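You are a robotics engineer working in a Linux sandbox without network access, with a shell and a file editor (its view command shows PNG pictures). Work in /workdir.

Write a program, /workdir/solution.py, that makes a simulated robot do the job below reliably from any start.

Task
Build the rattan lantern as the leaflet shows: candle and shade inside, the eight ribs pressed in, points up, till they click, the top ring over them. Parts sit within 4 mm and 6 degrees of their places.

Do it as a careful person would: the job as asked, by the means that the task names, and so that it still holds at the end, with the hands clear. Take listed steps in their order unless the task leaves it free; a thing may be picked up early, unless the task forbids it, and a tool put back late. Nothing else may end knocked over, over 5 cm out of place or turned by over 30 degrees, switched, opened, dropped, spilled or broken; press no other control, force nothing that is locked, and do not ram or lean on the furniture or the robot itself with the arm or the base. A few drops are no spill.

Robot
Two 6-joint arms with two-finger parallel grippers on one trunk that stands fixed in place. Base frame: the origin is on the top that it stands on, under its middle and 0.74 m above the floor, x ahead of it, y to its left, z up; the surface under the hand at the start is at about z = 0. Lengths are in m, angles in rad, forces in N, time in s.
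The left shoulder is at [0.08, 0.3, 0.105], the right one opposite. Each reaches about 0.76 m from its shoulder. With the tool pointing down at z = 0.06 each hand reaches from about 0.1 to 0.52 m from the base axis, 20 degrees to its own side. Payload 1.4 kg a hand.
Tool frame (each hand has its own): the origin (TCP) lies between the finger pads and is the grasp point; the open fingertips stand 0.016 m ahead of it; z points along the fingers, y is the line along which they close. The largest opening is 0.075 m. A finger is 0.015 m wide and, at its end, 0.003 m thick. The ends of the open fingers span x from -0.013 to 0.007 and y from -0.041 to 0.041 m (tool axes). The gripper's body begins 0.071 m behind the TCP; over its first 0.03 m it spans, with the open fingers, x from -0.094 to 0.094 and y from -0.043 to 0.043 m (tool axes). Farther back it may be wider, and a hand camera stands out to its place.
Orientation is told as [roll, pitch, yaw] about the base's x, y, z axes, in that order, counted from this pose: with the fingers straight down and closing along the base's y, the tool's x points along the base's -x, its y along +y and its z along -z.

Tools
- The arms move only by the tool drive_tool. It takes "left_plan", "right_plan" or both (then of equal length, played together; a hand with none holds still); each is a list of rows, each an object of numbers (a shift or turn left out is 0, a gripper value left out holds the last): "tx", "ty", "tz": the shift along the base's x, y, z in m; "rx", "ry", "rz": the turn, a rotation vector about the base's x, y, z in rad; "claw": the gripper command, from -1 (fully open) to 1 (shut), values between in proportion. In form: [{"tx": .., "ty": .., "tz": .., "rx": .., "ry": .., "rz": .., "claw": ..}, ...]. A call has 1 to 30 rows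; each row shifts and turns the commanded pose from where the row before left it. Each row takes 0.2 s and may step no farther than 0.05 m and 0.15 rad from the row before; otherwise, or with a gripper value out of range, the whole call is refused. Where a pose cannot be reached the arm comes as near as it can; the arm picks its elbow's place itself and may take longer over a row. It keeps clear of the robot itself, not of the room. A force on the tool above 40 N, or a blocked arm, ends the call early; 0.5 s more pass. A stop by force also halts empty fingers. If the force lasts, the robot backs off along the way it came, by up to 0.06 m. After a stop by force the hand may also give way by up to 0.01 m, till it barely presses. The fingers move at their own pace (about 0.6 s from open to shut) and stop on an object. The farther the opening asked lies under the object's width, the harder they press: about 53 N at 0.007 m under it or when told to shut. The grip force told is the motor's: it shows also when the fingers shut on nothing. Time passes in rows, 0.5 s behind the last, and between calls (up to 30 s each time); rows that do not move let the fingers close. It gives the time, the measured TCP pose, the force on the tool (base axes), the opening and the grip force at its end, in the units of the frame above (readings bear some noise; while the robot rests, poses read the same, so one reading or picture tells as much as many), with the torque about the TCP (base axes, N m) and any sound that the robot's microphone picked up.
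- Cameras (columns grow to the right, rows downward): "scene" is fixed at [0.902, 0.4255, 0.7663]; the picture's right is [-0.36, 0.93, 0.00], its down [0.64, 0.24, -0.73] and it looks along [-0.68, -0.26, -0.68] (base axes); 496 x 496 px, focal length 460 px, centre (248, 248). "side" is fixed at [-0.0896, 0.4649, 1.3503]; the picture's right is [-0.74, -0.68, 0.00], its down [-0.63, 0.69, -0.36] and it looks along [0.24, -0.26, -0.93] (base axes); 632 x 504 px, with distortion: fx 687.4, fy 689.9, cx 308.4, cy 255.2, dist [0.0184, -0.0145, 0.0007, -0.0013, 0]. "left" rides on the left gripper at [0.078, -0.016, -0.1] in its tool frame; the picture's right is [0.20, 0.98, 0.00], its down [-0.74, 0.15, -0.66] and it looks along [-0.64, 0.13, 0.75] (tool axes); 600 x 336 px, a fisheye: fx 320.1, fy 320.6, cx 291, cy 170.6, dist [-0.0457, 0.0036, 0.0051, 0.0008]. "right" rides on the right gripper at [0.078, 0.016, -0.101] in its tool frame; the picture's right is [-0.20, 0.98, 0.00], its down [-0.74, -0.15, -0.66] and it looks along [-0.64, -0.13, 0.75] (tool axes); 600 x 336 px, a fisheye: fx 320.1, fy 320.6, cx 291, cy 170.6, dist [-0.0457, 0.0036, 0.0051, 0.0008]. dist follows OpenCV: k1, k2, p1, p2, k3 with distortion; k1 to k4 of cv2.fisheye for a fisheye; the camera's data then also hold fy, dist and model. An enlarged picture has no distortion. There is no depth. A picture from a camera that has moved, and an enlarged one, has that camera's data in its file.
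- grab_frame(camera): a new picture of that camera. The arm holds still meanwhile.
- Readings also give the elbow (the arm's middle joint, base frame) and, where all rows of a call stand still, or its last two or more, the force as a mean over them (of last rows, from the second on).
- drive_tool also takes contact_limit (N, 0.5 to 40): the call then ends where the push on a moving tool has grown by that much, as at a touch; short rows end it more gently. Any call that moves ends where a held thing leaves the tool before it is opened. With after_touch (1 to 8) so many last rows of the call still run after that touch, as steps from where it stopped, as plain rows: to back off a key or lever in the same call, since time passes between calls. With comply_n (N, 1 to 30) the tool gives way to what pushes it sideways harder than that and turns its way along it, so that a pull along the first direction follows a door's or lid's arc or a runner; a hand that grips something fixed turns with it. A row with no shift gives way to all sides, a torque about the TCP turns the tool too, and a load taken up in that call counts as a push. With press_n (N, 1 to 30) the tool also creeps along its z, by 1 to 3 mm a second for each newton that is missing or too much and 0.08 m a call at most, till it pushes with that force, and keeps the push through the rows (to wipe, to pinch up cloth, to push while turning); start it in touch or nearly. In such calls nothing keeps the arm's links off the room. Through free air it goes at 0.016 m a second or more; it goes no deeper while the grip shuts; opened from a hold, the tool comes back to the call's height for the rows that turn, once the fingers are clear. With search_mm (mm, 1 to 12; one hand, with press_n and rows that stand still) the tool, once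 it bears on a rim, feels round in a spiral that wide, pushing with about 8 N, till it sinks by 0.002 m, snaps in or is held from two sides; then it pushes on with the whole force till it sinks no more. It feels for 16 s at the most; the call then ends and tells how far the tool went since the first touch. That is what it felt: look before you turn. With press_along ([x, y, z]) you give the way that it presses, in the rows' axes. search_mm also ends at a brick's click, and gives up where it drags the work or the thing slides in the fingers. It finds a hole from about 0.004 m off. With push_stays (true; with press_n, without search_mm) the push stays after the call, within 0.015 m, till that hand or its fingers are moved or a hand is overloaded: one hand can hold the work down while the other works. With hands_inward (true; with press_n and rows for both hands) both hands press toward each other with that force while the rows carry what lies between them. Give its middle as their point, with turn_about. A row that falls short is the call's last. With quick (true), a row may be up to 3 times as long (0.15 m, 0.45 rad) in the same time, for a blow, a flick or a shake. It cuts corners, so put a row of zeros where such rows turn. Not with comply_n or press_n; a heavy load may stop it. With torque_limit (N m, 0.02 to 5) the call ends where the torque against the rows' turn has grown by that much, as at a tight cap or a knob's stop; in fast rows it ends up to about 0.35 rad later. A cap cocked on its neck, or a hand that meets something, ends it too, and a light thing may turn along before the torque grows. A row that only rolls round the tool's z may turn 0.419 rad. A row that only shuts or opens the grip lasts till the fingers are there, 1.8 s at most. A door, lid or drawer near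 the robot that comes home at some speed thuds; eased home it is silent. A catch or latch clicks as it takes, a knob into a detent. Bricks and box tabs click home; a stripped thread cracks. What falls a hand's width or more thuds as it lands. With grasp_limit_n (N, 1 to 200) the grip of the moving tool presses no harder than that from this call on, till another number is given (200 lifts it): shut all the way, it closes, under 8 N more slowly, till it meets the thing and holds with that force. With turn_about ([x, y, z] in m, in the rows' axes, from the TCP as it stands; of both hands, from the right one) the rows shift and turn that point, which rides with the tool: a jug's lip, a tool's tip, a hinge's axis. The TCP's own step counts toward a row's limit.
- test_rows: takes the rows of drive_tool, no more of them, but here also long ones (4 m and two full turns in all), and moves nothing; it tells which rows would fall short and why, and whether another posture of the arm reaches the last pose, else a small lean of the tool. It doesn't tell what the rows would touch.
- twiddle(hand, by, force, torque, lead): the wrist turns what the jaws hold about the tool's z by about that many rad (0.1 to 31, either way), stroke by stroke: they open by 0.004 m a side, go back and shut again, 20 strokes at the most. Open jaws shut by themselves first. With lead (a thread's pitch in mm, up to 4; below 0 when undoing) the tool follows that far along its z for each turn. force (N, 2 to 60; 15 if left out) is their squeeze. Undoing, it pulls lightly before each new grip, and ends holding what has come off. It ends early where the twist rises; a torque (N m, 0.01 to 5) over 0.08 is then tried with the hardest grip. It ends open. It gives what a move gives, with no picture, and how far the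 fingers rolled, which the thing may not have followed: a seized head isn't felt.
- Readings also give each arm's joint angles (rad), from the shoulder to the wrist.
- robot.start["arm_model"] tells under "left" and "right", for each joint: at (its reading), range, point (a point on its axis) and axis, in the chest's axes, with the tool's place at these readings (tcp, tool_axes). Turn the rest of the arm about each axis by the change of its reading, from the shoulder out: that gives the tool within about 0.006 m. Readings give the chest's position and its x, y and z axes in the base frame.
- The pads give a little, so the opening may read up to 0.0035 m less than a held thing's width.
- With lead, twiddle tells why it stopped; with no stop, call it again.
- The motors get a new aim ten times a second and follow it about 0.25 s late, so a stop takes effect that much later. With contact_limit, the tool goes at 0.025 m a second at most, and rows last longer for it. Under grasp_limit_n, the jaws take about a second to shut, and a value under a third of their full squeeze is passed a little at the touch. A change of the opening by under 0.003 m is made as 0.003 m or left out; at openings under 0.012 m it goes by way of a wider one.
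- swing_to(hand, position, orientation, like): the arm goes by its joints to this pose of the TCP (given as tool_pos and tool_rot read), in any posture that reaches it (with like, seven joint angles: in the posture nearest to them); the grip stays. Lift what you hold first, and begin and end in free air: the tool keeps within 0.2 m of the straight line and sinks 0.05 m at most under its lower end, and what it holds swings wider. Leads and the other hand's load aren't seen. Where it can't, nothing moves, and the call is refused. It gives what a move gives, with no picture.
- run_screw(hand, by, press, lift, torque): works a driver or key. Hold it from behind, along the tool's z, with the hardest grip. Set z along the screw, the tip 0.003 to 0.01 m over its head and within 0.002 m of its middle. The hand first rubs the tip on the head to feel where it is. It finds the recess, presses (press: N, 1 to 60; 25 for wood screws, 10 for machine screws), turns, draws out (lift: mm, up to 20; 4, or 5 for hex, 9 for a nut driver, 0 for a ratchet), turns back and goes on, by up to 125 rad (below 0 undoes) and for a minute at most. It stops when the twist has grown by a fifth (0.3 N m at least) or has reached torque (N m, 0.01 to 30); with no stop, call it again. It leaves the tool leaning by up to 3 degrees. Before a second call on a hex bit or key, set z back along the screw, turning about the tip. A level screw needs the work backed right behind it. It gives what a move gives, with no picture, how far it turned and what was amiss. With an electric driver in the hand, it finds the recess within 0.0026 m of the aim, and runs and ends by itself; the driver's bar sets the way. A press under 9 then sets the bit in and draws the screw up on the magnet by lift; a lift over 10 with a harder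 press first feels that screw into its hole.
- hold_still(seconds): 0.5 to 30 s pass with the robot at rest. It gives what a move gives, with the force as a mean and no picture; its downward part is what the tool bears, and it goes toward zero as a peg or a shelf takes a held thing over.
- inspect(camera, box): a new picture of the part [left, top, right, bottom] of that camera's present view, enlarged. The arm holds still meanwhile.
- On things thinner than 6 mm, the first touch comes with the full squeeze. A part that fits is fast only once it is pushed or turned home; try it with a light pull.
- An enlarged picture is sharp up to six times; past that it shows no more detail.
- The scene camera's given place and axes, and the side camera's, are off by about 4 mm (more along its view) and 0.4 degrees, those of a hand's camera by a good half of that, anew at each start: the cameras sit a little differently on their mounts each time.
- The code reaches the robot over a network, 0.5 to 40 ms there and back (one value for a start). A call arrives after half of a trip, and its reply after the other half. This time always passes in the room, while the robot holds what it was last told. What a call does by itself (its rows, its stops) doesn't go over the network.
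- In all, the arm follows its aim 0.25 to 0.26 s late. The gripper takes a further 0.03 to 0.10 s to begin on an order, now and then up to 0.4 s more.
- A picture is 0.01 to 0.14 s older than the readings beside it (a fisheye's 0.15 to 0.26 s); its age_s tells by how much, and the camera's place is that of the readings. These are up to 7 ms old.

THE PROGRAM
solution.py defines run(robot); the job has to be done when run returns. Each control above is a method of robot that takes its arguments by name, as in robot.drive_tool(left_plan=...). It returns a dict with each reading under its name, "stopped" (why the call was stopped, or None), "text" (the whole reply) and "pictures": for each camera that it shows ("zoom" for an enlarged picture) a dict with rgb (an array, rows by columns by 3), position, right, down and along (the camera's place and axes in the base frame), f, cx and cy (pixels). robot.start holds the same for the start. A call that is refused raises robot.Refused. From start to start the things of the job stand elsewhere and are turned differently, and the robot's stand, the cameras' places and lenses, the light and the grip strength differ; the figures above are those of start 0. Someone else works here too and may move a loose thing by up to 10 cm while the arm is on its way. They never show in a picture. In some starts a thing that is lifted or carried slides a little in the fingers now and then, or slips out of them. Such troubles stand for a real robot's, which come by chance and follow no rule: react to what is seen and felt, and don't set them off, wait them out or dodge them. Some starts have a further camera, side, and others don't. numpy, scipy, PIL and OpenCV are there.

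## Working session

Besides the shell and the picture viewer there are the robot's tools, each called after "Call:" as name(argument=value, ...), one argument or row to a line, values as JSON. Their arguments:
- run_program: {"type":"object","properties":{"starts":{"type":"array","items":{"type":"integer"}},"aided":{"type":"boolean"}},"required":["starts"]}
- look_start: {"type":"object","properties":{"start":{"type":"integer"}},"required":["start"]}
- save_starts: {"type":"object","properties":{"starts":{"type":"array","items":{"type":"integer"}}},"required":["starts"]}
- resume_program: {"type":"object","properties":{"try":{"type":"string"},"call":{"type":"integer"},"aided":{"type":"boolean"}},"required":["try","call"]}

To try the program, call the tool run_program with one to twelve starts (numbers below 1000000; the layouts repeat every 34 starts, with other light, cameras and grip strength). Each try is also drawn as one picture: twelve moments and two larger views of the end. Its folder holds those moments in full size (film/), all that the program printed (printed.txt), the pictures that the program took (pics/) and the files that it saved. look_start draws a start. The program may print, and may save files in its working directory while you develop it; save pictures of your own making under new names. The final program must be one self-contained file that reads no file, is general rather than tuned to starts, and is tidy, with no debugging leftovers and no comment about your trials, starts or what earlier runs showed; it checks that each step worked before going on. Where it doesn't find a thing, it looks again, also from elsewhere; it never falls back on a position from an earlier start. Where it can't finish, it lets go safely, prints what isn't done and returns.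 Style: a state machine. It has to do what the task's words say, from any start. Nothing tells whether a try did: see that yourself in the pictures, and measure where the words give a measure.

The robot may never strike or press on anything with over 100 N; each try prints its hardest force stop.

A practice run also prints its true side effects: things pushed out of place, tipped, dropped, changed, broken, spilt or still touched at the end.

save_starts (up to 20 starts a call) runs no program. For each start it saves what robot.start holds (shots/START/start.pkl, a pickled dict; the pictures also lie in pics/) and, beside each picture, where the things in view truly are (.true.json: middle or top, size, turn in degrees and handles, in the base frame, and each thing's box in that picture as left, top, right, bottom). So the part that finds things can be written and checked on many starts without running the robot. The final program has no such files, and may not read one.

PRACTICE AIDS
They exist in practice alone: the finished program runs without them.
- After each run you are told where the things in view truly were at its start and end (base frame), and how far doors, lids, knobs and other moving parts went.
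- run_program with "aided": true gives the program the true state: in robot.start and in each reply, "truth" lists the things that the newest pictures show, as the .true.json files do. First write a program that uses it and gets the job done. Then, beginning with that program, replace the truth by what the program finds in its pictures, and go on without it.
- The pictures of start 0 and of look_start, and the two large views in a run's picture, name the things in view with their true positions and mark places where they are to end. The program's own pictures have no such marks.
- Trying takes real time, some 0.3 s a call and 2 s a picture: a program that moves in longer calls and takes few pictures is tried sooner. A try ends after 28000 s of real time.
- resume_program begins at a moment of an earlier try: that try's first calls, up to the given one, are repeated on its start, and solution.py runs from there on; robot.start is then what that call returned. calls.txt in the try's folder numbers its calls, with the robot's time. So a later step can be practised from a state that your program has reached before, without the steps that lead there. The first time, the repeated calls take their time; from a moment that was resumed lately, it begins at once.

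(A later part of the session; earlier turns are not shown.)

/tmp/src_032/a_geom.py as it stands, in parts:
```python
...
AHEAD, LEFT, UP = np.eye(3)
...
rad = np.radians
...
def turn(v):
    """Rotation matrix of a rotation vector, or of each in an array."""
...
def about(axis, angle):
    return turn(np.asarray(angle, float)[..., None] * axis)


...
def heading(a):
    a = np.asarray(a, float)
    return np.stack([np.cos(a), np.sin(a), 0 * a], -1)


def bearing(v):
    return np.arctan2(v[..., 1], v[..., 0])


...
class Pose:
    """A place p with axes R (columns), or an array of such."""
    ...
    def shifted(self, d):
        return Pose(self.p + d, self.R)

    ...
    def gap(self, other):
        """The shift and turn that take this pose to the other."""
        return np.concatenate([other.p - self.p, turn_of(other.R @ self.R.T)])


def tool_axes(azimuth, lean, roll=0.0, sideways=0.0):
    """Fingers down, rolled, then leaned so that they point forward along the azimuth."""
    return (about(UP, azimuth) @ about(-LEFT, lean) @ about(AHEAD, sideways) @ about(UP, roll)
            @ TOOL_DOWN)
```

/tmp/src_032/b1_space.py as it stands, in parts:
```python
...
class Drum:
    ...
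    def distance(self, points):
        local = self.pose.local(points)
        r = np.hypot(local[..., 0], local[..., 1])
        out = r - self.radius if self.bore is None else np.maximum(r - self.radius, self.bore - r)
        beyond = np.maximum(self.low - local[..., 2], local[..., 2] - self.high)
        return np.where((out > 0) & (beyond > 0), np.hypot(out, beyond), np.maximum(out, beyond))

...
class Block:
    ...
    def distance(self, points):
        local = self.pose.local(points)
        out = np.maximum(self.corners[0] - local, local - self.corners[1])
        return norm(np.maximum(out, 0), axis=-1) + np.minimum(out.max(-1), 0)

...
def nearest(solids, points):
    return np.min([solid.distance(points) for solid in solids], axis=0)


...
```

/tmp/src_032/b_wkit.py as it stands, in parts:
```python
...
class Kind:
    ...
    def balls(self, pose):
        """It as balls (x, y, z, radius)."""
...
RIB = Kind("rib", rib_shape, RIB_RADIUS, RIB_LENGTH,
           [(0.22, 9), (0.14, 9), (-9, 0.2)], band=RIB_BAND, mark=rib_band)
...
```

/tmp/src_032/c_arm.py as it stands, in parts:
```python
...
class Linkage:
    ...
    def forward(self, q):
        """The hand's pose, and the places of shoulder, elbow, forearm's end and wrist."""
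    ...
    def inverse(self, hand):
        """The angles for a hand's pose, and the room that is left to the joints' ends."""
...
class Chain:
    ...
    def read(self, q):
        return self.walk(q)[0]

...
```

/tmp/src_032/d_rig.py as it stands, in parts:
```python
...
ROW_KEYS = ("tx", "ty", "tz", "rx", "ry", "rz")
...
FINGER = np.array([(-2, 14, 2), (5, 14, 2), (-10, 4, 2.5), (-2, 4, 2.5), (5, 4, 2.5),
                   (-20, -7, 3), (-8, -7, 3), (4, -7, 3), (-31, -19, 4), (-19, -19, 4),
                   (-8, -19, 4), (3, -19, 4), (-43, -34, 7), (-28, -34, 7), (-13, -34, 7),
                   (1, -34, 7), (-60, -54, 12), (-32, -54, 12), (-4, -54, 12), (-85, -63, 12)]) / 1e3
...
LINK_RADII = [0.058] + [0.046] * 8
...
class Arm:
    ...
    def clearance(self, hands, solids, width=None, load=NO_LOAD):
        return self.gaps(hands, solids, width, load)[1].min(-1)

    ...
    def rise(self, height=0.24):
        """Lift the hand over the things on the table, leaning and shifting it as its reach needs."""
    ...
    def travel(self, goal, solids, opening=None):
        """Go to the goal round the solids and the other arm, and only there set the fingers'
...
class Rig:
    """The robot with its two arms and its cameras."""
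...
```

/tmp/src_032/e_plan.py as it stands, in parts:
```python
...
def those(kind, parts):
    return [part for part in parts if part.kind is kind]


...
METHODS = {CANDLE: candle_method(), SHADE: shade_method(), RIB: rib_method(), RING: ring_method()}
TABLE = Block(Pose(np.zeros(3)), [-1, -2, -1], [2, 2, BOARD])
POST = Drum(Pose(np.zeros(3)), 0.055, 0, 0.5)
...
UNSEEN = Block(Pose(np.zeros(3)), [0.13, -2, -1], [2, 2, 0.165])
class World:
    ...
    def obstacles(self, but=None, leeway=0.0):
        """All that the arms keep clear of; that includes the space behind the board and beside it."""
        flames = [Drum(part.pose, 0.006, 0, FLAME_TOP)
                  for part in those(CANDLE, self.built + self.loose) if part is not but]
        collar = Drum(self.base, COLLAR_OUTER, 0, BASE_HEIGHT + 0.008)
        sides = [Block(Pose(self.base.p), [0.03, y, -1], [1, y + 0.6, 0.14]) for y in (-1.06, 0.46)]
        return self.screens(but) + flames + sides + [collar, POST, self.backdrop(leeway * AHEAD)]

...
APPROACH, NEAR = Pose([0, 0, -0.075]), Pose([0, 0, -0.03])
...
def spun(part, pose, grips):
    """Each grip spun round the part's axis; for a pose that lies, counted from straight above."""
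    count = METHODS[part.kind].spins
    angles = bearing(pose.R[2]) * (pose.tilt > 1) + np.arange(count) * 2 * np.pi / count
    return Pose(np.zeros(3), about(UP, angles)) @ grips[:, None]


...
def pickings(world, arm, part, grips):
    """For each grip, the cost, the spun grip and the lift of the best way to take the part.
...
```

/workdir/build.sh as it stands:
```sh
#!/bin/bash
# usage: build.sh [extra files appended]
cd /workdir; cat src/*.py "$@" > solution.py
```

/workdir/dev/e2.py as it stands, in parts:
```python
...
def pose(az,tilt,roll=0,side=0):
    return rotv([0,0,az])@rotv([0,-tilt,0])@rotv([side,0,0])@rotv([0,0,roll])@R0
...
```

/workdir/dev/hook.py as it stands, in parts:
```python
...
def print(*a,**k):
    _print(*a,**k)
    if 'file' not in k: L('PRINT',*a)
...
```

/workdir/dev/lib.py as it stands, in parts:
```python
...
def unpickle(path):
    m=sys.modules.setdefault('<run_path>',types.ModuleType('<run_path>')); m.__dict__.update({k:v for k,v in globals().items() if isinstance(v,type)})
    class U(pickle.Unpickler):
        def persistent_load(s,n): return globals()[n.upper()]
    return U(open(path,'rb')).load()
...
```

```bash
cd /workdir && grep -v '^\[.*\]    f[0-9]' runs/033_start159/log.txt | tail -75 | cut -c1-700; grep -n "out of reach" runs/033_start156/log.txt | cut -c1-900
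```

```text
[1174 c588]    tr r True to [250.5, -409.9, 280.0] err [1.2, -0.2, 1.7]
[1174 c588] STATE survey 
[1175 c589]    tr l True to [203.4, 106.0, 273.2] err [0.8, -1.4, 2.8]
[1178 c592]    tr l True to [-5.5, 143.4, 288.5] err [3.4, -2.0, 2.4]
[1180 c594]    tr l True to [-146.3, 172.9, 198.2] err [2.5, 1.2, 1.9]
[1184 c597]    tr l True to [250.5, 410.1, 280.0] err [1.7, -4.3, 2.6]
[1186 c598]    tr r True to [-15.6, -122.1, 193.5] err [0.1, 0.6, 2.3]
[1188 c600]    tr r True to [250.5, -409.9, 280.0] err [-1.3, 1.1, 1.4]
[1191 c602]    cand rib [(0.06, [457, 149, 6], 0), (0.06, [408, 116, 5], 0), (0.05, [448, 139, -2], 0), (0.04, [389, 104, 1], 1), (0.04, [422, 124, 15], 0)]
[1194 c602]    cand rib [(0.22, [343, 74, 6], 46), (0.14, [45, 143, 2], 85), (0.1, [64, 245, 3], 90), (0.08, [8, 244, 3], 90), (0.07, [49, 136, 0], 73), (0.07, [358, 95, 10], 89), (0.07, [328, 65, 9], 89), (0.07, [53, 110, 3], 86), (0.06, [342, 71, 15], 84), (0.06, [357, 88, 3], 88), (0.06, [54, 137, 4], 88)]
[1197 c602]    rightness -0.19 own 0.08
[1197 c602]    rightness 0.29 own 0.37
[1197 c602] STATE choose 
[1198 c602] PRINT choose: no arm can take the rib as it seems to lie
[1198 c602] STATE recover 
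[1201 c603]    tr l True to [250.5, 410.1, 280.0] err [2.1, -3.2, 2.8]
[1201 c604]    tr r True to [250.5, -409.9, 280.0] err [-0.1, 0.9, 0.8]
[1201 c604] STATE survey 
[1202 c605]    tr l True to [241.2, 119.3, 300.6] err [0.1, -1.2, 2.3]
[1204 c606]    tr l False to [-164.6, 101.0, 225.6] err [405.8, 17.1, 77.3]
[1206 c607]    tr l True to [-44.7, 132.0, 252.3] err [1.1, -0.6, 3.2]
[1211 c610]    tr l True to [-136.5, 68.7, 113.0] err [0.8, -0.6, 1.6]
[1214 c611]    tr l False to [250.5, 410.1, 280.0] err [-386.3, -342.0, -165.4]
[1215 c611]    tr l False to [319.8, 450.1, 280.0] err [-455.6, -382.0, -165.4]
[1217 c611]    tr l False to [201.4, 468.6, 280.0] err [-337.2, -400.5, -165.4]
[1217 c611] PRINT survey: the left arm finds no way back
[1217 c611] STATE recover 
[1219 c612]    mv l err [1.4, 0.6, 1.8] lag [-0.3, 6.1, -1.7, -4.3, 0.4, 5.2] F [1.0, 0.6, 0.8] 
[1220 c612]    tr l False to [250.5, 410.1, 280.0] err [-404.2, -364.3, -38.2]
[1222 c612]    tr l False to [319.8, 450.1, 280.0] err [-473.5, -404.3, -38.2]
[1223 c612]    tr l False to [201.4, 468.6, 280.0] err [-355.1, -422.8, -38.2]
[1223 c612] PRINT recover: the left arm finds no way back
[1223 c612] STATE recover 
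[1225 c612]    tr l False to [250.5, 410.1, 280.0] err [-404.2, -364.3, -38.2]
[1226 c612]    tr l False to [319.8, 450.1, 280.0] err [-473.5, -404.3, -38.2]
[1228 c612]    tr l False to [201.4, 468.6, 280.0] err [-355.1, -422.8, -38.2]
[1228 c612] PRINT recover: the left arm finds no way back
[1228 c612] STATE recover 
[1229 c612]    tr l False to [250.5, 410.1, 280.0] err [-404.2, -364.3, -38.2]
[1231 c612]    tr l False to [319.8, 450.1, 280.0] err [-473.5, -404.3, -38.2]
[1232 c612]    tr l False to [201.4, 468.6, 280.0] err [-355.1, -422.8, -38.2]
[1232 c612] PRINT recover: the left arm finds no way back
[1232 c612] STATE recover 
[1234 c612]    tr l False to [250.5, 410.1, 280.0] err [-404.2, -364.3, -38.2]
[1236 c612]    tr l False to [319.8, 450.1, 280.0] err [-473.5, -404.3, -38.2]
[1237 c612]    tr l False to [201.4, 468.6, 280.0] err [-355.1, -422.8, -38.2]
[1237 c612] PRINT recover: the left arm finds no way back
[1237 c612] STATE recover 
[1239 c612]    tr l False to [250.5, 410.1, 280.0] err [-404.2, -364.3, -38.2]
[1240 c612]    tr l False to [319.8, 450.1, 280.0] err [-473.5, -404.3, -38.2]
[1242 c612]    tr l False to [201.4, 468.6, 280.0] err [-355.1, -422.8, -38.2]
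[1242 c612] PRINT recover: the left arm finds no way back
[1242 c612] STATE recover 
[1243 c612]    tr l False to [250.5, 410.1, 280.0] err [-404.2, -364.3, -38.2]
[1245 c612]    tr l False to [319.8, 450.1, 280.0] err [-473.5, -404.3, -38.2]
[1246 c612]    tr l False to [201.4, 468.6, 280.0] err [-355.1, -422.8, -38.2]
[1246 c612] PRINT recover: the left arm finds no way back
[1246 c612] STATE recover 
[1247 c612]    tr l False to [250.5, 410.1, 280.0] err [-404.2, -364.3, -38.2]
[1249 c612]    tr l False to [319.8, 450.1, 280.0] err [-473.5, -404.3, -38.2]
[1250 c612]    tr l False to [201.4, 468.6, 280.0] err [-355.1, -422.8, -38.2]
[1250 c612] PRINT recover: the left arm finds no way back
[1250 c612] STATE recover 
[1252 c612]    tr l False to [250.5, 410.1, 280.0] err [-404.2, -364.3, -38.2]
[1253 c612]    tr l False to [319.8, 450.1, 280.0] err [-473.5, -404.3, -38.2]
[1255 c612]    tr l False to [201.4, 468.6, 280.0] err [-355.1, -422.8, -38.2]
[1255 c612] PRINT recover: the left arm finds no way back
[1255 c612] STATE give_up 
[1256 c612]    tr l False to [250.5, 410.1, 280.0] err [-404.2, -364.3, -38.2]
[1258 c612]    tr l False to [319.8, 450.1, 280.0] err [-473.5, -404.3, -38.2]
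[1260 c612]    tr l False to [201.4, 468.6, 280.0] err [-355.1, -422.8, -38.2]
[1267 c613]    tr r True to [250.5, -409.9, 280.0] err [0.3, 0.4, 1.0]
[1267 c613] PRINT Not done: rib, ring
[1267 c613] PRINT 1267 s, 613 calls
[1267 c613] RSS 284
830:left hand out of reach, approached as far as the arm can: row 1 (row 1: the arm would meet the robot's body; short by 0.003 m and 0.0 rad)
842:[ 884 c566] PRINT grasp: the left arm stopped: out of reach
871:left hand out of reach, approached as far as the arm can: row 2 (row 2: the arm would meet the robot's body; short by 0.015 m and 0.0 rad)
883:[ 916 c590] PRINT grasp: the left arm stopped: out of reach
```

```bash
cd /workdir && grep -v '^\[.*\]    f[0-9]' runs/033_start150/log.txt | grep -E '^\[|out of reach' | awk '/c65[0-9]|c66[0-9]|c67[01]|out of reach/' | cut -c1-400 | head -40; grep -v '^\[.*\]    f[0-9]' runs/033_start156/log.txt | grep -E '^\[|out of reach' | grep -E -B12 -A3 'out of reach, appr' | cut -c1-300; ls runs/033_start150/film runs/033_start150/*.png runs/033_start150/st_*
```

```text
[1065 c652]    tr l True to [250.6, 410.1, 280.0] err [-0.5, -0.4, 0.8]
[1067 c653]    tr r True to [210.1, 23.2, 253.6] err [-2.3, 3.1, -0.0]
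[1069 c655]    tr r True to [250.6, -409.9, 280.0] err [-3.0, 3.3, -0.2]
[1072 c657]    cand rib [(0.09, [262, 192, 10], 1), (0.07, [249, 148, 6], 1), (0.05, [259, 198, -1], 6), (0.05, [271, 222, 12], 1), (0.05, [255, 168, 11], 1), (0.05, [386, 176, 6], 1), (0.04, [0, 171, -2], 1), (0.04, [12, 99, -1], 0)]
[1074 c657]    cand rib [(0.31, [30, 35, 4], 90), (0.12, [13, 85, 0], 72), (0.11, [2, 132, 1], 76), (0.1, [2, 149, 6], 90), (0.1, [13, 62, 3], 85), (0.1, [22, 52, 0], 71), (0.09, [-3, 183, 2], 85), (0.09, [27, 71, 2], 75), (0.08, [-6, 153, 3], 89), (0.08, [4, 157, 6], 89), (0.08, [0, 184, 0], 73)]
[1077 c657]    rightness -0.36 own 0.11
[1077 c657]    rightness 0.63 own 0.74
[1077 c657] STATE choose 
[1078 c657] PRINT choose: no arm can take the rib as it seems to lie
[1078 c657] STATE recover 
[1080 c658]    tr l True to [250.6, 410.1, 280.0] err [-1.1, 1.6, -0.0]
[1080 c659]    tr r True to [250.6, -409.9, 280.0] err [-2.1, 3.9, 0.8]
[1080 c659] STATE survey 
[1082 c660]    tr l True to [125.1, 87.5, 342.2] err [-0.3, 1.1, 0.1]
[1086 c663]    tr l True to [161.3, 126.6, 214.2] err [-1.2, 0.6, 1.4]
[1091 c666]    tr l True to [-185.7, 64.0, 239.7] err [-1.3, 3.4, 1.3]
[1095 c668]    !! left None None [0.0, -0.5, 1.5] _elbow: [0.0861, 0.3219, 0.3639]
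left hand out of reach, approached as far as the arm can: row 13 (row 13: the arm would meet the robot's body; short by 0.006 m and 0.017 rad)
[1095 c668] PRINT survey: the left arm stopped: out of reach
[1095 c668] STATE recover 
[1096 c669]    !! left None None [0.6, -0.1, 0.0] _elbow: [0.0861, 0.3219, 0.3639]
left hand out of reach, approached as far as the arm can: row 1 (row 1: the arm would meet the robot's body; short by 0.011 m and 0.017 rad)
[1096 c669] PRINT recover: the left arm stopped: out of reach
[1096 c669] STATE recover 
[1097 c670]    !! left None None [0.1, 0.2, 0.0] _elbow: [0.0861, 0.3219, 0.3639]
left hand out of reach, approached as far as the arm can: row 1 (row 1: the arm would meet the robot's body; short by 0.012 m and 0.017 rad)
[1097 c670] PRINT recover: the left arm stopped: out of reach
[1097 c670] STATE recover 
[1098 c671]    !! left None None [-1.2, -0.5, 2.0] _elbow: [0.0879, 0.3241, 0.3628]
left hand out of reach, approached as far as the arm can: row 3 (row 3: the arm would meet the robot's body; short by 0.023 m and 0.07 rad)
[1098 c671] PRINT recover: the left arm stopped: out of reach
[1098 c671] STATE recover 
left hand out of reach, approached as far as the arm can: row 1 (row 1: the arm would meet the robot's body; short by 0.011 m and 0.017 rad)
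[1099 c672] PRINT recover: the left arm stopped: out of reach
left hand out of reach, approached as far as the arm can: row 1 (row 1: the arm would meet the robot's body; short by 0.012 m and 0.017 rad)
[1100 c673] PRINT recover: the left arm stopped: out of reach
left hand out of reach, approached as far as the arm can: row 1 (row 1: the arm would meet the robot's body; short by 0.011 m and 0.017 rad)
[1100 c674] PRINT recover: the left arm stopped: out of reach
left hand out of reach, approached as far as the arm can: row 1 (row 1: the arm would meet the robot's body; short by 0.012 m and 0.017 rad)
[1101 c675] PRINT recover: the left arm stopped: out of reach
[ 871 c557] STATE approach rib left w3.2
[ 875 c558]    tr l True to [175.1, 95.1, 71.9] err [1.6, 2.7, 2.8]
[ 877 c559]    rightness 0.60 own 0.74
[ 877 c559]   refind True 2.9
[ 880 c562]    tr l True to [216.4, 240.9, 90.3] err [1.4, 1.9, 1.4]
[ 882 c563]    rightness 0.13 own 0.25
[ 882 c563]   refind False 6.1
[ 882 c564]    mv l err [3.2, 2.0, 0.0] lag [1.9, -9.8, 6.1, 5.9, 1.4, 3.2] F [0.0, 0.1, -0.5] 
[ 883 c565]    rightness 0.12 own 0.25
[ 883 c565]   refind False 1.4
[ 883 c565] STATE grasp rib left w32.2
[ 884 c566]    !! left None None [1.1, 0.9, 0.4] _elbow: [0.0039, 0.2648, 0.3549]
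left hand out of reach, approached as far as the arm can: row 1 (row 1: the arm would meet the robot's body; short by 0.003 m and 0.0 rad)
[ 884 c566] PRINT grasp: the left arm stopped: out of reach
[ 884 c566] STATE recover rib left w32.2
[ 885 c568]    mv l err [-4.0, -0.8, -0.7] lag [7.1, -3.6, 2.8, -12.9, -1.4, 15.1] F [-0.1, -0.6, 0.1] 
--
[ 901 c581]    tr r True to [250.6, -410.2, 280.0] err [0.7, 1.0, 1.6]
[ 906 c583] STATE choose 
[ 907 c583]   plan c10.2 left part [271.4, 68.1, 24.6] lean 55 lift 0.05 goal [-40.2, -40.4, 8.5] seat True q [64.0, -14.0, 120.0, 53.0, 142.0, 63.0]
[ 907 c583] STATE approach rib left w4.4
[ 910 c584]    tr l True to [181.7, 116.7, 106.1] err [-0.7, -0.6, 0.7]
[ 911 c585]    rightness 0.62 own 0.76
[ 911 c585]   refind True 5.9
[ 914 c588]    tr l True to [214.6, 239.3, 92.3] err [-0.6, -0.1, -0.2]
[ 915 c589]    rightness 0.13 own 0.25
[ 915 c589]   refind False 5.2
[ 915 c589] STATE grasp rib left w32.4
[ 916 c590]    !! left None None [0.1, 0.3, -0.4] _elbow: [0.0019, 0.265, 0.354]
left hand out of reach, approached as far as the arm can: row 2 (row 2: the arm would meet the robot's body; short by 0.015 m and 0.0 rad)
[ 916 c590] PRINT grasp: the left arm stopped: out of reach
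[ 916 c590] STATE recover rib left w32.4
[ 917 c592]    mv l err [0.0, -0.4, 1.6] lag [-1.9, -5.7, 7.3, -9.1, 0.3, 7.3] F [0.0, 0.8, 0.1] 
runs/033_start150/film.png
runs/033_start150/st_109_carry.pkl
runs/033_start150/st_111_align.pkl
runs/033_start150/st_120_insert.pkl
runs/033_start150/st_129_choose.pkl
runs/033_start150/st_140_carry.pkl
runs/033_start150/st_142_align.pkl
runs/033_start150/st_156_insert.pkl
runs/033_start150/st_165_choose.pkl
runs/033_start150/st_177_carry.pkl
runs/033_start150/st_183_survey.pkl
runs/033_start150/st_195_choose.pkl
runs/033_start150/st_206_carry.pkl
runs/033_start150/st_208_align.pkl
runs/033_start150/st_224_insert.pkl
runs/033_start150/st_233_choose.pkl
runs/033_start150/st_245_carry.pkl
runs/033_start150/st_247_align.pkl
runs/033_start150/st_263_insert.pkl
runs/033_start150/st_282_choose.pkl
runs/033_start150/st_294_carry.pkl
runs/033_start150/st_302_survey.pkl
runs/033_start150/st_315_choose.pkl
runs/033_start150/st_31_survey.pkl
runs/033_start150/st_326_carry.pkl
runs/033_start150/st_328_align.pkl
runs/033_start150/st_343_insert.pkl
runs/033_start150/st_352_choose.pkl
runs/033_start150/st_365_carry.pkl
runs/033_start150/st_367_align.pkl
runs/033_start150/st_379_insert.pkl
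runs/033_start150/st_400_choose.pkl
runs/033_start150/st_411_carry.pkl
runs/033_start150/st_419_survey.pkl
runs/033_start150/st_431_choose.pkl
runs/033_start150/st_442_carry.pkl
runs/033_start150/st_446_choose.pkl
runs/033_start150/st_459_carry.pkl
runs/033_start150/st_462_align.pkl
runs/033_start150/st_486_insert.pkl
runs/033_start150/st_494_choose.pkl
runs/033_start150/st_507_carry.pkl
runs/033_start150/st_508_carry.pkl
runs/033_start150/st_514_survey.pkl
runs/033_start150/st_527_choose.pkl
runs/033_start150/st_538_carry.pkl
runs/033_start150/st_542_choose.pkl
runs/033_start150/st_556_carry.pkl
runs/033_start150/st_559_align.pkl
runs/033_start150/st_565_insert.pkl
runs/033_start150/st_574_choose.pkl
runs/033_start150/st_587_carry.pkl
runs/033_start150/st_595_survey.pkl
runs/033_start150/st_604_choose.pkl
runs/033_start150/st_615_carry.pkl
runs/033_start150/st_618_align.pkl
runs/033_start150/st_630_insert.pkl
runs/033_start150/st_639_choose.pkl
runs/033_start150/st_644_survey.pkl
runs/033_start150/st_64_choose.pkl
runs/033_start150/st_657_choose.pkl
runs/033_start150/st_659_survey.pkl
runs/033_start150/st_77_carry.pkl
runs/033_start150/st_84_survey.pkl
runs/033_start150/st_96_choose.pkl

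runs/033_start150/film:
00_0s.png
01_39s.png
02_87s.png
03_136s.png
04_222s.png
05_307s.png
06_421s.png
07_569s.png
08_772s.png
09_899s.png
10_1051s.png
11_1204s.png
```

View /workdir/runs/033_start150/film/11_1204s.png

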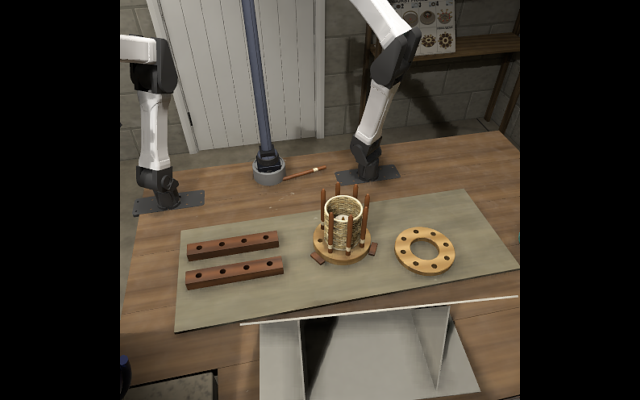

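View /workdir/runs/033_start159/film.png

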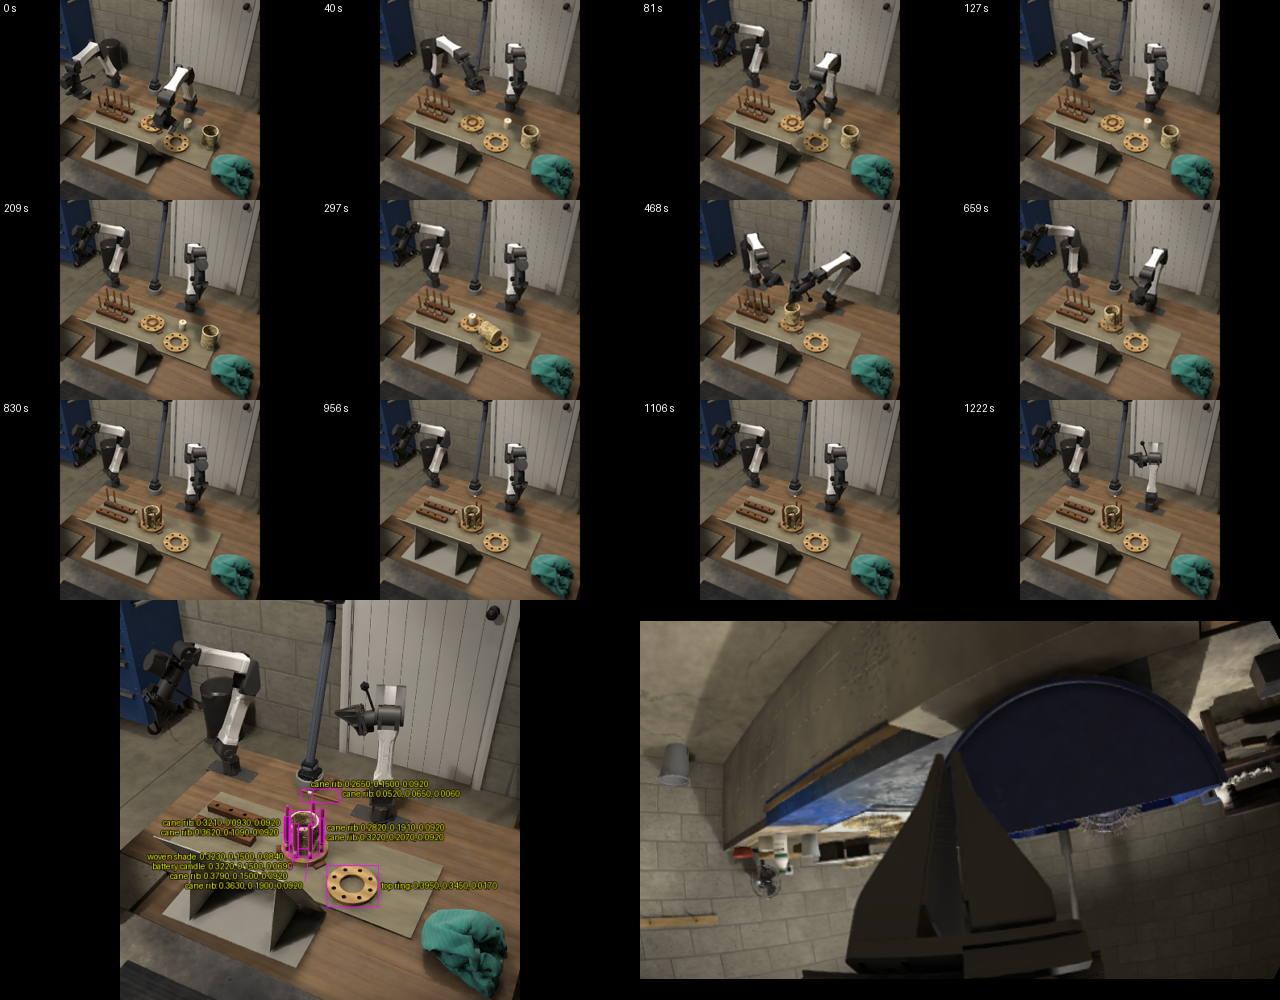

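```bash
cd /workdir && cat dev/lib.py; cat dev/drop.py; cat src/b1_space.py; grep -A8 "c668\]    !!" runs/033_start150/log.txt | head -3; grep "left_joint" runs/033_start150/log.txt | head -2
```

```text
import glob,pickle,json,sys,time,os
for _f in sorted(glob.glob('/workdir/src/*.py')): exec(compile(open(_f).read(),_f,'exec'))
np.set_printoptions(precision=2,suppress=True,linewidth=200)
def draw(fit,k=0,size=400):
    v=fit.views[k]; im=v.rgb.copy()
    for t in fit.traces():
        if t.index==k:
            for u in t.uv: cv2.circle(im,tuple(int(a) for a in np.round(u*8)),10,(0,255,255),-1,cv2.LINE_AA,3)
    im=cv2.resize(im,(size,int(size*im.shape[0]/im.shape[1])),interpolation=cv2.INTER_AREA)
    cv2.putText(im,f'{v.name} {fit.seen[k]:.0f}/{fit.expected[k]}',(3,14),0,.5,(255,255,0),1)
    return im
def sheet(ims,n=4,name='/workdir/v/a.png'):
    h=max(i.shape[0] for i in ims); w=max(i.shape[1] for i in ims)
    ims=[np.pad(i,((0,h-i.shape[0]),(0,w-i.shape[1]),(0,0))) for i in ims]
    while len(ims)%n: ims.append(np.zeros_like(ims[0]))
    cv2.imwrite(name,np.vstack([np.hstack(ims[i:i+n]) for i in range(0,len(ims),n)])[...,::-1])
def load_pic(png):
    j=json.load(open(png[:-4]+'.json')); j['rgb']=cv2.imread(png)[...,::-1].copy(); return j
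def tune(items,dims,its=6,width=.0015,fix=()):
    """items: (view,pose,shape(dims)->fn,free 'eye'|'part',hidden) ; joint fit of dims"""
    names=list(dims); d=dict(dims); items=[list(i) for i in items]
    for it in range(its):
        n=len(names); H=np.eye(n)*1e4; b=np.zeros(n); back=[]; stats={}
        for I in items:
            views,pose,shape,free,hid=I; A=[];D=[];r=[];w=[]
            for v in views:
                es=shape(d)(pose,v.pose.p); ds=[shape({**d,k:d[k]+1e-6})(pose,v.pose.p) for k in names]
                for ei,e in enumerate(es):
                    keep=v.lens.inside(v.project(e.points),8)
                    if hid is not None: keep&=~hid(e.points,v.pose.p)
                    if keep.sum()<3 or any(len(x[ei].points)!=len(keep) for x in ds): continue
                    e=e.only(keep); t=Trace(0,v,e,v.pose,lever_of(e.points,pose.p))
                    o,c=t.offsets(width if it<3 else width/2)
                    A.append(np.einsum('ni,nij->nj',t.normal,t.J)/t.scale)
                    D.append(np.stack([((v.project(x[ei].points[keep])-t.uv)*t.normal).sum(1)/t.scale/1e-6 for x in ds],1))
                    r.append(o); w.append((c>.1)/(1+(o/(width/3 if it<3 else .0003))**2)**2/.0002**2); stats.setdefault(ei,[]).append(o[c>.1])
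            A,D,r,w=map(np.concatenate,(A,D,r,w)); Hi=np.linalg.inv((A.T*w)@A+np.eye(6)*1e2); C=(A.T*w)@D
            H+=(D.T*w)@D-C.T@Hi@C; b+=(D.T*w)@r-C.T@Hi@((A.T*w)@r); back.append((Hi,C,(A.T*w)@r))
        for k in fix: H[names.index(k),names.index(k)]+=1e16
        s=np.linalg.solve(H,b)
        for k,x in zip(names,s): d[k]+=x
        for I,(Hi,C,g) in zip(items,back): I[1]=I[1].nudged(Hi@(g-C@s))
    print({k:(round(float(d[k])*1e3,2),round(1e3*float(x),2)) for k,x in zip(names,np.sqrt(np.diag(np.linalg.inv(H))))})
    print('mad',{k:round(1e3*float(np.median(np.abs(np.concatenate(v)))),2) for k,v in stats.items()})
    return d,items
def truth_of(n):
    T={}; ribs={}
    for f in sorted(glob.glob(f'/workdir/shots/{n}/pics/*.true.json')):
        for t in json.load(open(f))['things']:
            if t['name']=='cane rib': ribs[tuple(t['centre'])]=t
            else: T[t['name'].split()[-1]]=t
    T['ribs']=list(ribs.values()); return T
def start_of(n): return pickle.load(open(f'/workdir/shots/{n}/start.pkl','rb'))
STARTS=sorted(int(x) for x in os.listdir('/workdir/shots'))
import types
def unpickle(path):
    m=sys.modules.setdefault('<run_path>',types.ModuleType('<run_path>')); m.__dict__.update({k:v for k,v in globals().items() if isinstance(v,type)})
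    class U(pickle.Unpickler):
        def persistent_load(s,n): return globals()[n.upper()]
    return U(open(path,'rb')).load()
def revive(v):
    if v.log is None: v.log=np.log(cv2.GaussianBlur(v.rgb.astype(np.float32),(0,0),0.6)+8)
    return v
def crops(fit,c,R=.06,S=150):
    ims=[]; tr=fit.traces()
    for k,v in enumerate(fit.views):
        if not fit.expected[k]: continue
        uv=v.project(c); r=R*v.lens.f[0]/norm(c-v.pose.p); g=S/2/r; M=np.array([[g,0,S/2-uv[0]*g],[0,g,S/2-uv[1]*g]]); a=cv2.warpAffine(v.rgb,M,(S,S))
        for t in tr:
            if t.index==k:
                for u in t.uv: cv2.circle(a,tuple(int(8*x) for x in M@np.r_[u,1]),5,(0,255,255),-1,cv2.LINE_AA,3)
        cv2.putText(a,f'{v.name[:2]} {fit.seen[k]:.0f}/{fit.expected[k]}',(3,12),0,.4,(255,255,0),1); ims.append(a)
    return ims
class Refused(Exception): pass

# ===== injected drops
_R=np.random.default_rng(int(time.time()*1e6)%2**32+os.getpid()); _D=dict(armed=None,seen=set(),state='')
def _arm_drop(job):
    key=len(job.world.built); kind=job.plan.part.kind.name
    _D['armed']=None
    if key not in _D['seen'] or _OPT.get('AGAIN'):
        _D['seen'].add(key)
        if _R.random()<_OPT['DROP'].get(kind,0): _D['armed']='grasp' if _R.random()<_OPT.get('LIFT',0.3) else 'carry'
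for _n in 'choose approach grasp carry align recover'.split():
    def _b(s,_n=_n):
        _D['state']=_n
        if _n=='grasp' or (_n=='carry' and _OPT['RESUME'] and not _D['seen']): _arm_drop(s)
    _wrap(Job,_n,_b)
_send=Arm.send
def _dsend(s,aims,opening=None,**k):
    j=_JOB[0]
    if _D['armed']==_D['state'] and j.held is not None and s is j.plan.arm and len(aims)>4:
        _D['armed']=None; n=int(len(aims)*_R.uniform(*_OPT.get('WHEN',(0.3,1.05)))); n=min(n,len(aims),30)
        rows=[]
        for aim in aims[:n]: rows.append(dict(zip(ROW_KEYS,map(float,s.aim.gap(aim))))); s.aim=aim
        rows[-1]['claw']=float(np.clip(1-2*(s.width+0.012)/OPEN_WIDTH,-1,1))
        s.rig.call('drive_tool',**{s.side+'_plan':rows}); p=j.in_hand().pose
        print('DROP',j.plan.part.kind.name,_D['state'],n,len(aims),np.round((p.p-j.world.base.p)*1e3).tolist())
        s.grip(0); raise Trouble('dropped')
    return _send(s,aims,opening,**k)
Arm.send=_dsend
# ---------------------------------------------------------------- solids
# Each tells how far points lie from it, and which points it hides from an eye.

class Drum:
    """A cylinder along its pose's z, or with a bore a tube."""

    def __init__(self, pose, radius, low, high, bore=None):
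        self.pose, self.radius, self.low, self.high, self.bore = pose, radius, low, high, bore

    def distance(self, points):
        local = self.pose.local(points)
        r = np.hypot(local[..., 0], local[..., 1])
        out = r - self.radius if self.bore is None else np.maximum(r - self.radius, self.bore - r)
        beyond = np.maximum(self.low - local[..., 2], local[..., 2] - self.high)
        return np.where((out > 0) & (beyond > 0), np.hypot(out, beyond), np.maximum(out, beyond))

    def hides(self, points, eye):
        start = self.pose.local(points)
        ray = self.pose.local(eye) - start
        ends = (np.array([self.low, self.high]) - start[..., 2:]) / (ray[..., 2:] + 1e-12)
        enter, leave = np.maximum(ends.min(-1), 0), np.minimum(ends.max(-1), 1)

        def radius_at(t):
            return norm(start[..., :2] + t[..., None] * ray[..., :2], axis=-1)

        nearest = -(start * ray)[..., :2].sum(-1) / ((ray[..., :2] ** 2).sum(-1) + 1e-12)
        crossing = (leave > enter) & (radius_at(np.clip(nearest, enter, leave)) < self.radius)
        return crossing & (np.maximum(radius_at(enter), radius_at(leave)) > (self.bore or 0))


class Block:
    def __init__(self, pose, low, high):
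        self.pose, self.corners = pose, np.array([low, high], float)

    def distance(self, points):
        local = self.pose.local(points)
        out = np.maximum(self.corners[0] - local, local - self.corners[1])
        return norm(np.maximum(out, 0), axis=-1) + np.minimum(out.max(-1), 0)

    def hides(self, points, eye):
        start = self.pose.local(points)
        ray = self.pose.local(eye) - start + 1e-12
        first, second = ((corner - start) / ray for corner in self.corners)
        enter, leave = np.minimum(first, second).max(-1), np.maximum(first, second).min(-1)
        return np.minimum(leave, 1) > np.maximum(enter, 0)


class Balls:
    def __init__(self, centres, radii):
        self.centres, self.radii = centres, radii

    def squares(self, points):
        return ((points ** 2).sum(-1, keepdims=True) - 2 * points @ self.centres.T
                + (self.centres ** 2).sum(1))

    def distance(self, points):
        return (np.sqrt(np.abs(self.squares(points))) - self.radii).min(-1)

    def hides(self, points, eye):
        """The last stretch to the eye is left out: that is the camera's own housing."""
        ray, length = unit(eye - points), norm(eye - points, axis=-1, keepdims=True)
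        along = ray @ self.centres.T - (ray * points).sum(-1, keepdims=True)
        t = np.clip(along, 0, length - 0.04)
        return (self.squares(points) - 2 * t * along + t * t < (self.radii + 0.003) ** 2).any(-1)


def nearest(solids, points):
    return np.min([solid.distance(points) for solid in solids], axis=0)


def hidden_by(solids, points, eye):
    hidden = np.zeros((points - eye).shape[:-1], bool)
    for solid in solids:
        hidden |= solid.hides(points, eye)
    return hidden


[1095 c668]    !! left None None [0.0, -0.5, 1.5] _elbow: [0.0861, 0.3219, 0.3639]
left hand out of reach, approached as far as the arm can: row 13 (row 13: the arm would meet the robot's body; short by 0.006 m and 0.017 rad)
right_tool_pos: [0.2586, -0.4085, 0.2769]
```

```bash
cd /workdir && ls runs/033_start159/st_*choose* | sort -t_ -k3 -n | tail -3; cat > dev/t30.py <<'EOF'
exec(open('/workdir/dev/lib.py').read())
for p in sys.argv[1:]:
    job,n,name=unpickle(p); w=job.world
    print(p,[ (q.kind.name,(q.pose.p*1e3).round(),q.pose.z) for q in w.loose])
    part=those(RIB,w.loose)[0]
    for arm in job.rig.arms.values():
        print(arm.side,arm.foot,np.degrees(arm.linkage.limits).round().tolist())
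        m=METHODS[RIB]; grips=spun(part,part.pose,m.grips); hands=part.pose@grips
        q,room=arm.linkage.inverse(hands); q2,room2=arm.linkage.inverse(hands@APPROACH); q3,room3=arm.linkage.inverse(hands.shifted(0.05*UP))
        ok=(room>0.1)&(room2>.1)&(room3>.1); print('reach',(room>.1).sum(),ok.sum())
        for nm,h in (('at',hands),('appr',hands@APPROACH)):
            if not ok.any(): break
            c,r=arm.balls(h[ok],m.opening); height=c[...,2]-r; height[...,len(LINK_RADII):len(LINK_RADII)+2*len(FINGER)]+=.0135
            hi=height.min(-1)>0.012
            g=(POST.distance(c)-r).min(-1); g2=(nearest([arm.column,arm.plinth],c)-r)[...,len(LINK_RADII):].min(-1); g3=arm.clearance(h[ok],[s for s in w.obstacles(part) if s is not POST],m.opening)
            print(nm,hi.sum(),'post',(g[hi]*1e3).round(),'own',(g2[hi]*1e3).round(),'rest',(g3[hi]*1e3).round(), 'az',np.degrees(q[ok][hi][:,0]).round(),sep='\n   ')
        print(pickings(w,arm,part,m.grips)[0])
EOF
python3 dev/t30.py runs/033_start150/st_657_choose.pkl runs/033_start159/st_602_choose.pkl
```

```text
runs/033_start159/st_567_choose.pkl
runs/033_start159/st_586_choose.pkl
runs/033_start159/st_602_choose.pkl
runs/033_start150/st_657_choose.pkl [('ring', array([391., 346.,   8.]), array([-0.,  0.,  1.])), ('rib', array([ -3., 180.,   5.]), array([ 0.23, -0.97, -0.01]))]
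left [0.06 0.3  0.  ] [[-148.0, 173.0], [-88.0, 118.0], [2.0, 175.0], [-88.0, 88.0], [2.0, 178.0], [-118.0, 118.0]]
reach 195 90
at
   5
   post
   [-81. -48. -88. -62.  38.]
   own
   [  5.   8.  49.  56. -10.]
   rest
   [  5.   8.  49.  56. -10.]
   az
   [ 98. 105.  99.  95. 120.]
appr
   72
   post
   [ 28.  17.   6.  -9. -33. -59. -82.  62.  16.  -1. -18. -38. -69. 101.  84.  65.  45.  27. -22. -49. -26.   4.  80.  68.  47.  23.  -2. -33. -88. -60. -44.  49.  40.  31.  16.  -8. -33. -63. -91.
 -59. 143. 137. 119. 101.  86.  73.  69.  71.  69.  71.  99.  94.  86.  64.  44.  25.  16.  21.  19.  22.  34.  61.  54.  47.  38.  12. -13. -38. -26. -31. -23.  -4.]
   own
   [ 92. 106. 109. 112. 122. 135. 138.  48.  27.  29.  31.  34.  38.  -8. -17. -35. -40. -25.   3.  16.  20.  26.  34.  22.  12.  10.  18.  35.  59.  64.  67.  52.  64.  61.  60.  65.  77.  96. 112.
 115. -40. -48. -58. -51. -32. -15.   3.   8.  18.  28. -49. -59. -58. -42. -20.   4.  28.  37.  41.  47.  54.  -7. -11. -10.  -3.  10.  27.  47.  68.  85.  89.  94.]
   rest
   [ 43.  89. 109. 112. 104.  92.  94.  48.  27.  29.  31.  34.  38. -40. -17. -35. -40. -25.   3.  16.  20.  26. -24.   0.  12.  10.  18.  35.  59.  64.  67.   4.  25.  61.  60.  65.  77.  96. 112.
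 115. -40. -48. -58. -51. -32. -15.   3.   8.  18.  28. -49. -59. -58. -42. -20.   4.  28.  37.  41.  47.  54. -40. -16. -10.  -3.  10.  27.  47.  68.  85.  89.  94.]
   az
   [ 70.  74.  78.  83.  88.  93.  98. 148.  76.  81.  87.  92.  98.  56.  61.  68.  77.  86.  96. 105. 112. 119.  60.  65.  70.  77.  84.  92.  99. 106. 111.  63.  67.  72.  77.  83.  89.  95. 101.
 106.  41.  49.  61.  76.  93. 109. 120. 129. 135. 139.  52.  58.  66.  76.  88.  99. 109. 117. 123. 128. 132.  58.  63.  69.  77.  85.  93. 102. 109. 115. 120. 124.]
[inf inf inf inf inf inf inf inf inf inf inf inf inf inf inf inf inf inf inf inf inf inf inf inf inf inf inf inf inf inf]
right [ 0.06 -0.3   0.  ] [[-148.0, 173.0], [-88.0, 118.0], [2.0, 175.0], [-88.0, 88.0], [2.0, 178.0], [-118.0, 118.0]]
reach 72 51
at
   2
   post
   [-77. -75.]
   own
   [199. 149.]
   rest
   [-6. 21.]
   az
   [97. 96.]
appr
   48
   post
   [-71. -89. -60. -31.  -9.   8.  20.  27.  48.  45.  32.  13. -14. -39. -66. -90. -56. -24. -11.   3.  12.  18.  56.  50.  43.  26.  -1. -31. -60. -84. -54. -62. -45. -35. -30. -26.  31.  22.  13.
   3. -11. -35. -75. -93. -62. -30.  -8. -41.]
   own
   [184. 177. 172. 168. 167. 167. 170. 173. 202. 199. 197. 196. 193. 189. 140. 133. 126. 121. 119. 120. 124. 127. 157. 153. 151. 150. 149. 146. 100.  93.  84.  77.  74.  75.  81.  86. 116. 111. 108.
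 107. 107. 105. 187. 178. 170. 164. 162. 193.]
   rest
   [ 40.  43.  46.  51.  58.  66.  73.  79. -17.  -1.  14.  24.  23.  30.  86.  90.  93.  97. 100. 105. 110. 114. -44. -28.  16.  64.  73.  77. 100.  93.  84.  77.  74.  75.  81.  86. -46. -26.  15.
  68. 107. 105.  35.  69.  91.  98. 106.  14.]
   az
   [ 97. 101. 105. 109. 112. 115. 117. 119.  78.  80.  82.  85.  89.  93.  96. 101. 105. 110. 113. 117. 119. 121.  75.  77.  80.  83.  87.  91.  95. 100. 106. 111. 115. 119. 121. 123.  72.  74.  77.
  81.  85.  90.  96. 101. 105. 109. 112.  92.]
[inf inf inf inf inf inf inf inf inf inf inf inf inf inf inf inf inf inf inf inf inf inf inf inf inf inf inf inf inf inf]
runs/033_start159/st_602_choose.pkl [('ring', array([391., 346.,  10.]), array([-0.02, -0.01,  1.  ])), ('rib', array([ 48., -10.,   5.]), array([-0.01,  1.  , -0.01]))]
left [0.06 0.3  0.  ] [[-148.0, 173.0], [-88.0, 118.0], [2.0, 175.0], [-88.0, 88.0], [2.0, 178.0], [-118.0, 118.0]]
reach 207 105
at
   3
   post
   [-53. -51. -51.]
   own
   [29. 84. 49.]
   rest
   [29. 84. 49.]
   az
   [93. 92. 92.]
appr
   66
   post
   [-55. -19.   7.  18.  28.  37.  46. -24. -29. -38. -55. -55. -83. -23.  -1.  24.  50.  57.  65.  72.  22.  11.  -8. -23. -22. -34.  21.  38.  56.  77.  98. 103. 109.  59.  46.  34.  26.  27.  19.
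 -51. -22.  -0.  12.  24. -60. -74. -81. -51. -22.   3.  27.  43. -47. -64. -61. -85. -57. -14.  10.  35.  58.  80. -30. -41. -40. -88.]
   own
   [ 57.  53.  54.  52.  42.  35.  36.  75.  65.  57.  53.  53.  57.   9.   3.   4.  12.  23.  33.  33.  74.  64.  56.  51.  36.  21. -33. -46. -44. -29. -10.   8.  23.  38.  34.  34.  27.   7. -14.
 125. 122. 125. 125. 118. 131. 131. 133.  75.  72.  76.  86.  95. 112. 109. 101.  86.  27.  22.  27.  42.  60.  63.  65.  65.  62.  42.]
   rest
   [ 57.  53.  54.  52.  42.  26.   3.  75.  65.  57.  53.  53.  57.   9.   3.   4.  12.  22. -16. -38.  74.  64.  56.  51.  36.  21. -33. -46. -44. -29. -30. -40. -54.  38.  34.  34.  27.   7. -14.
  97. 101. 118. 115.  87. 122. 122. 107.  75.  72.  76.  86.  75. 112. 109. 101.  86.  27.  22.  27.  42.  52.  26.  65.  65.  62.  42.]
   az
   [ 93.  86.  79.  73.  68.  64.  61. 123. 120. 116. 112. 106. 100.  94.  85.  77.  70.  64.  59.  55. 129. 126. 122. 116. 110. 102.  95.  84.  73.  64.  57.  52.  48. 137. 133. 129. 123. 115. 106.
  92.  87.  82.  77.  73. 107. 102.  97.  92.  86.  80.  75.  70. 114. 110. 104.  99.  93.  86.  78.  72.  66.  62. 118. 113. 107. 101.]
[inf inf inf inf inf inf inf inf inf inf inf inf inf inf inf inf inf inf inf inf inf inf inf inf inf inf inf inf inf inf]
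right [ 0.06 -0.3   0.  ] [[-148.0, 173.0], [-88.0, 118.0], [2.0, 175.0], [-88.0, 88.0], [2.0, 178.0], [-118.0, 118.0]]
reach 84 59
at
   3
   post
   [-51. -50. -51.]
   own
   [103. 148.  50.]
   rest
   [73. 23. 50.]
   az
   [92. 92. 92.]
appr
   55
   post
   [-52. -70. -87. -51. -20.  -1.  12.  24. -79. -82. -50. -17.  12.  31. -43. -47. -52. -56. -57. -89. -54. -21.  -1.  11.  21.  31.  40. -32. -38. -50. -67. -65. -80. -52. -25.   0.  14.  24.  34.
  42.  16.  10.  -0. -20. -47. -72. -78. -48. -13.  17.  38.  53.  60.  67.  73.]
   own
   [144. 145. 149. 147. 146. 150. 143. 138. 181. 184. 188. 189. 185. 179.  76.  68.  62.  60.  61.  67.  72.  73.  70.  63.  55.  50.  51. 104.  98.  93.  92.  93.  97. 101. 101.  99.  95.  89.  86.
  86. 147. 143. 138. 135. 134. 134. 137. 140. 141. 140. 136. 132. 130. 130. 132.]
   rest
   [107. 106.  85.  72.  75.  83.  34.  -8.  68.  39.  23.  26.  47.  34.  76.  68.  62.  60.  61.  67.  72.  73.  70.  63.  55.  44.  25. 104.  98.  93.  92.  93.  97. 101. 101.  99.  80.  43.   4.
 -11.  95.  92.  89.  88.  89.  88.  90.  88.  89.  85.  56.  12. -12. -46. -47.]
   az
   [106. 102.  97.  92.  87.  82.  78.  74. 100.  96.  92.  88.  83.  79. 121. 118. 115. 110. 105.  99.  92.  86.  80.  74.  70.  66.  63. 117. 115. 111. 107. 103.  97.  92.  87.  82.  77.  73.  69.
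  67. 116. 114. 112. 109. 105. 101.  97.  92.  87.  83.  79.  75.  72.  69.  68.]
[inf inf inf inf inf inf inf inf inf inf inf inf inf inf inf inf inf inf inf inf inf inf inf inf inf inf inf inf inf inf]
```

```bash
cd /workdir && cat > dev/probe_body.py <<'EOF'

import pickle,time
def run(robot):
    rig=Rig(robot); arm=rig.arms['left']; rnd=np.random.default_rng(1); out=[]
    arm.rise()
    arm.travel(Pose([0.25,0.12,0.25],tool_axes(rad(-45),rad(20))),[TABLE,UNSEEN,POST],0.032)
    def rows_for(poses):
        rows=[];a=arm.aim
        for b in poses: rows.append(dict(zip(ROW_KEYS,map(float,a.gap(b))))); a=b
        return rows
    q0=arm.q; t0=time.time(); n=0
    while n<260 and time.time()-t0<900:
        near_post=n%2==0
        if near_post: p=np.r_[0.0,0.0,0]+rnd.uniform([-0.02,-0.02,0.01],[0.08,0.1,0.4])
        else: p=arm.foot+rnd.uniform(0.05,0.16)*heading(rnd.uniform(-1.6,0.5))+rnd.uniform(0.01,0.15)*UP
        az=bearing(p-arm.foot)
        R=about(UP,rnd.uniform(-1.5,1.5))@tool_axes(az,0)
        R=turn(np.r_[rnd.normal(0,0.45,2),0])@R
        goal=Pose(p,R); q,room=arm.linkage.inverse(goal)
        if room<0.08: continue
        qs=np.linspace(q0,q,26)[1:]
        hands=arm.linkage.forward(qs)[0]
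        if arm.clearance(hands,[POST],0.032).min()>0.01 or (hands.p[:,2]<0).any(): continue
        try: r=robot.test_rows(left_plan=rows_for([arm.chain.read(x) for x in qs]))
        except robot.Refused as e: print('ref',e); n+=1; continue
        if n<4: print(r['text'][:700],list(r))
        out.append((qs,r['text'])); n+=1
    pickle.dump(out,open('probe.pkl','wb')); print(n,time.time()-t0)
EOF
./build.sh dev/probe_body.py
```

```text
(no output)
```

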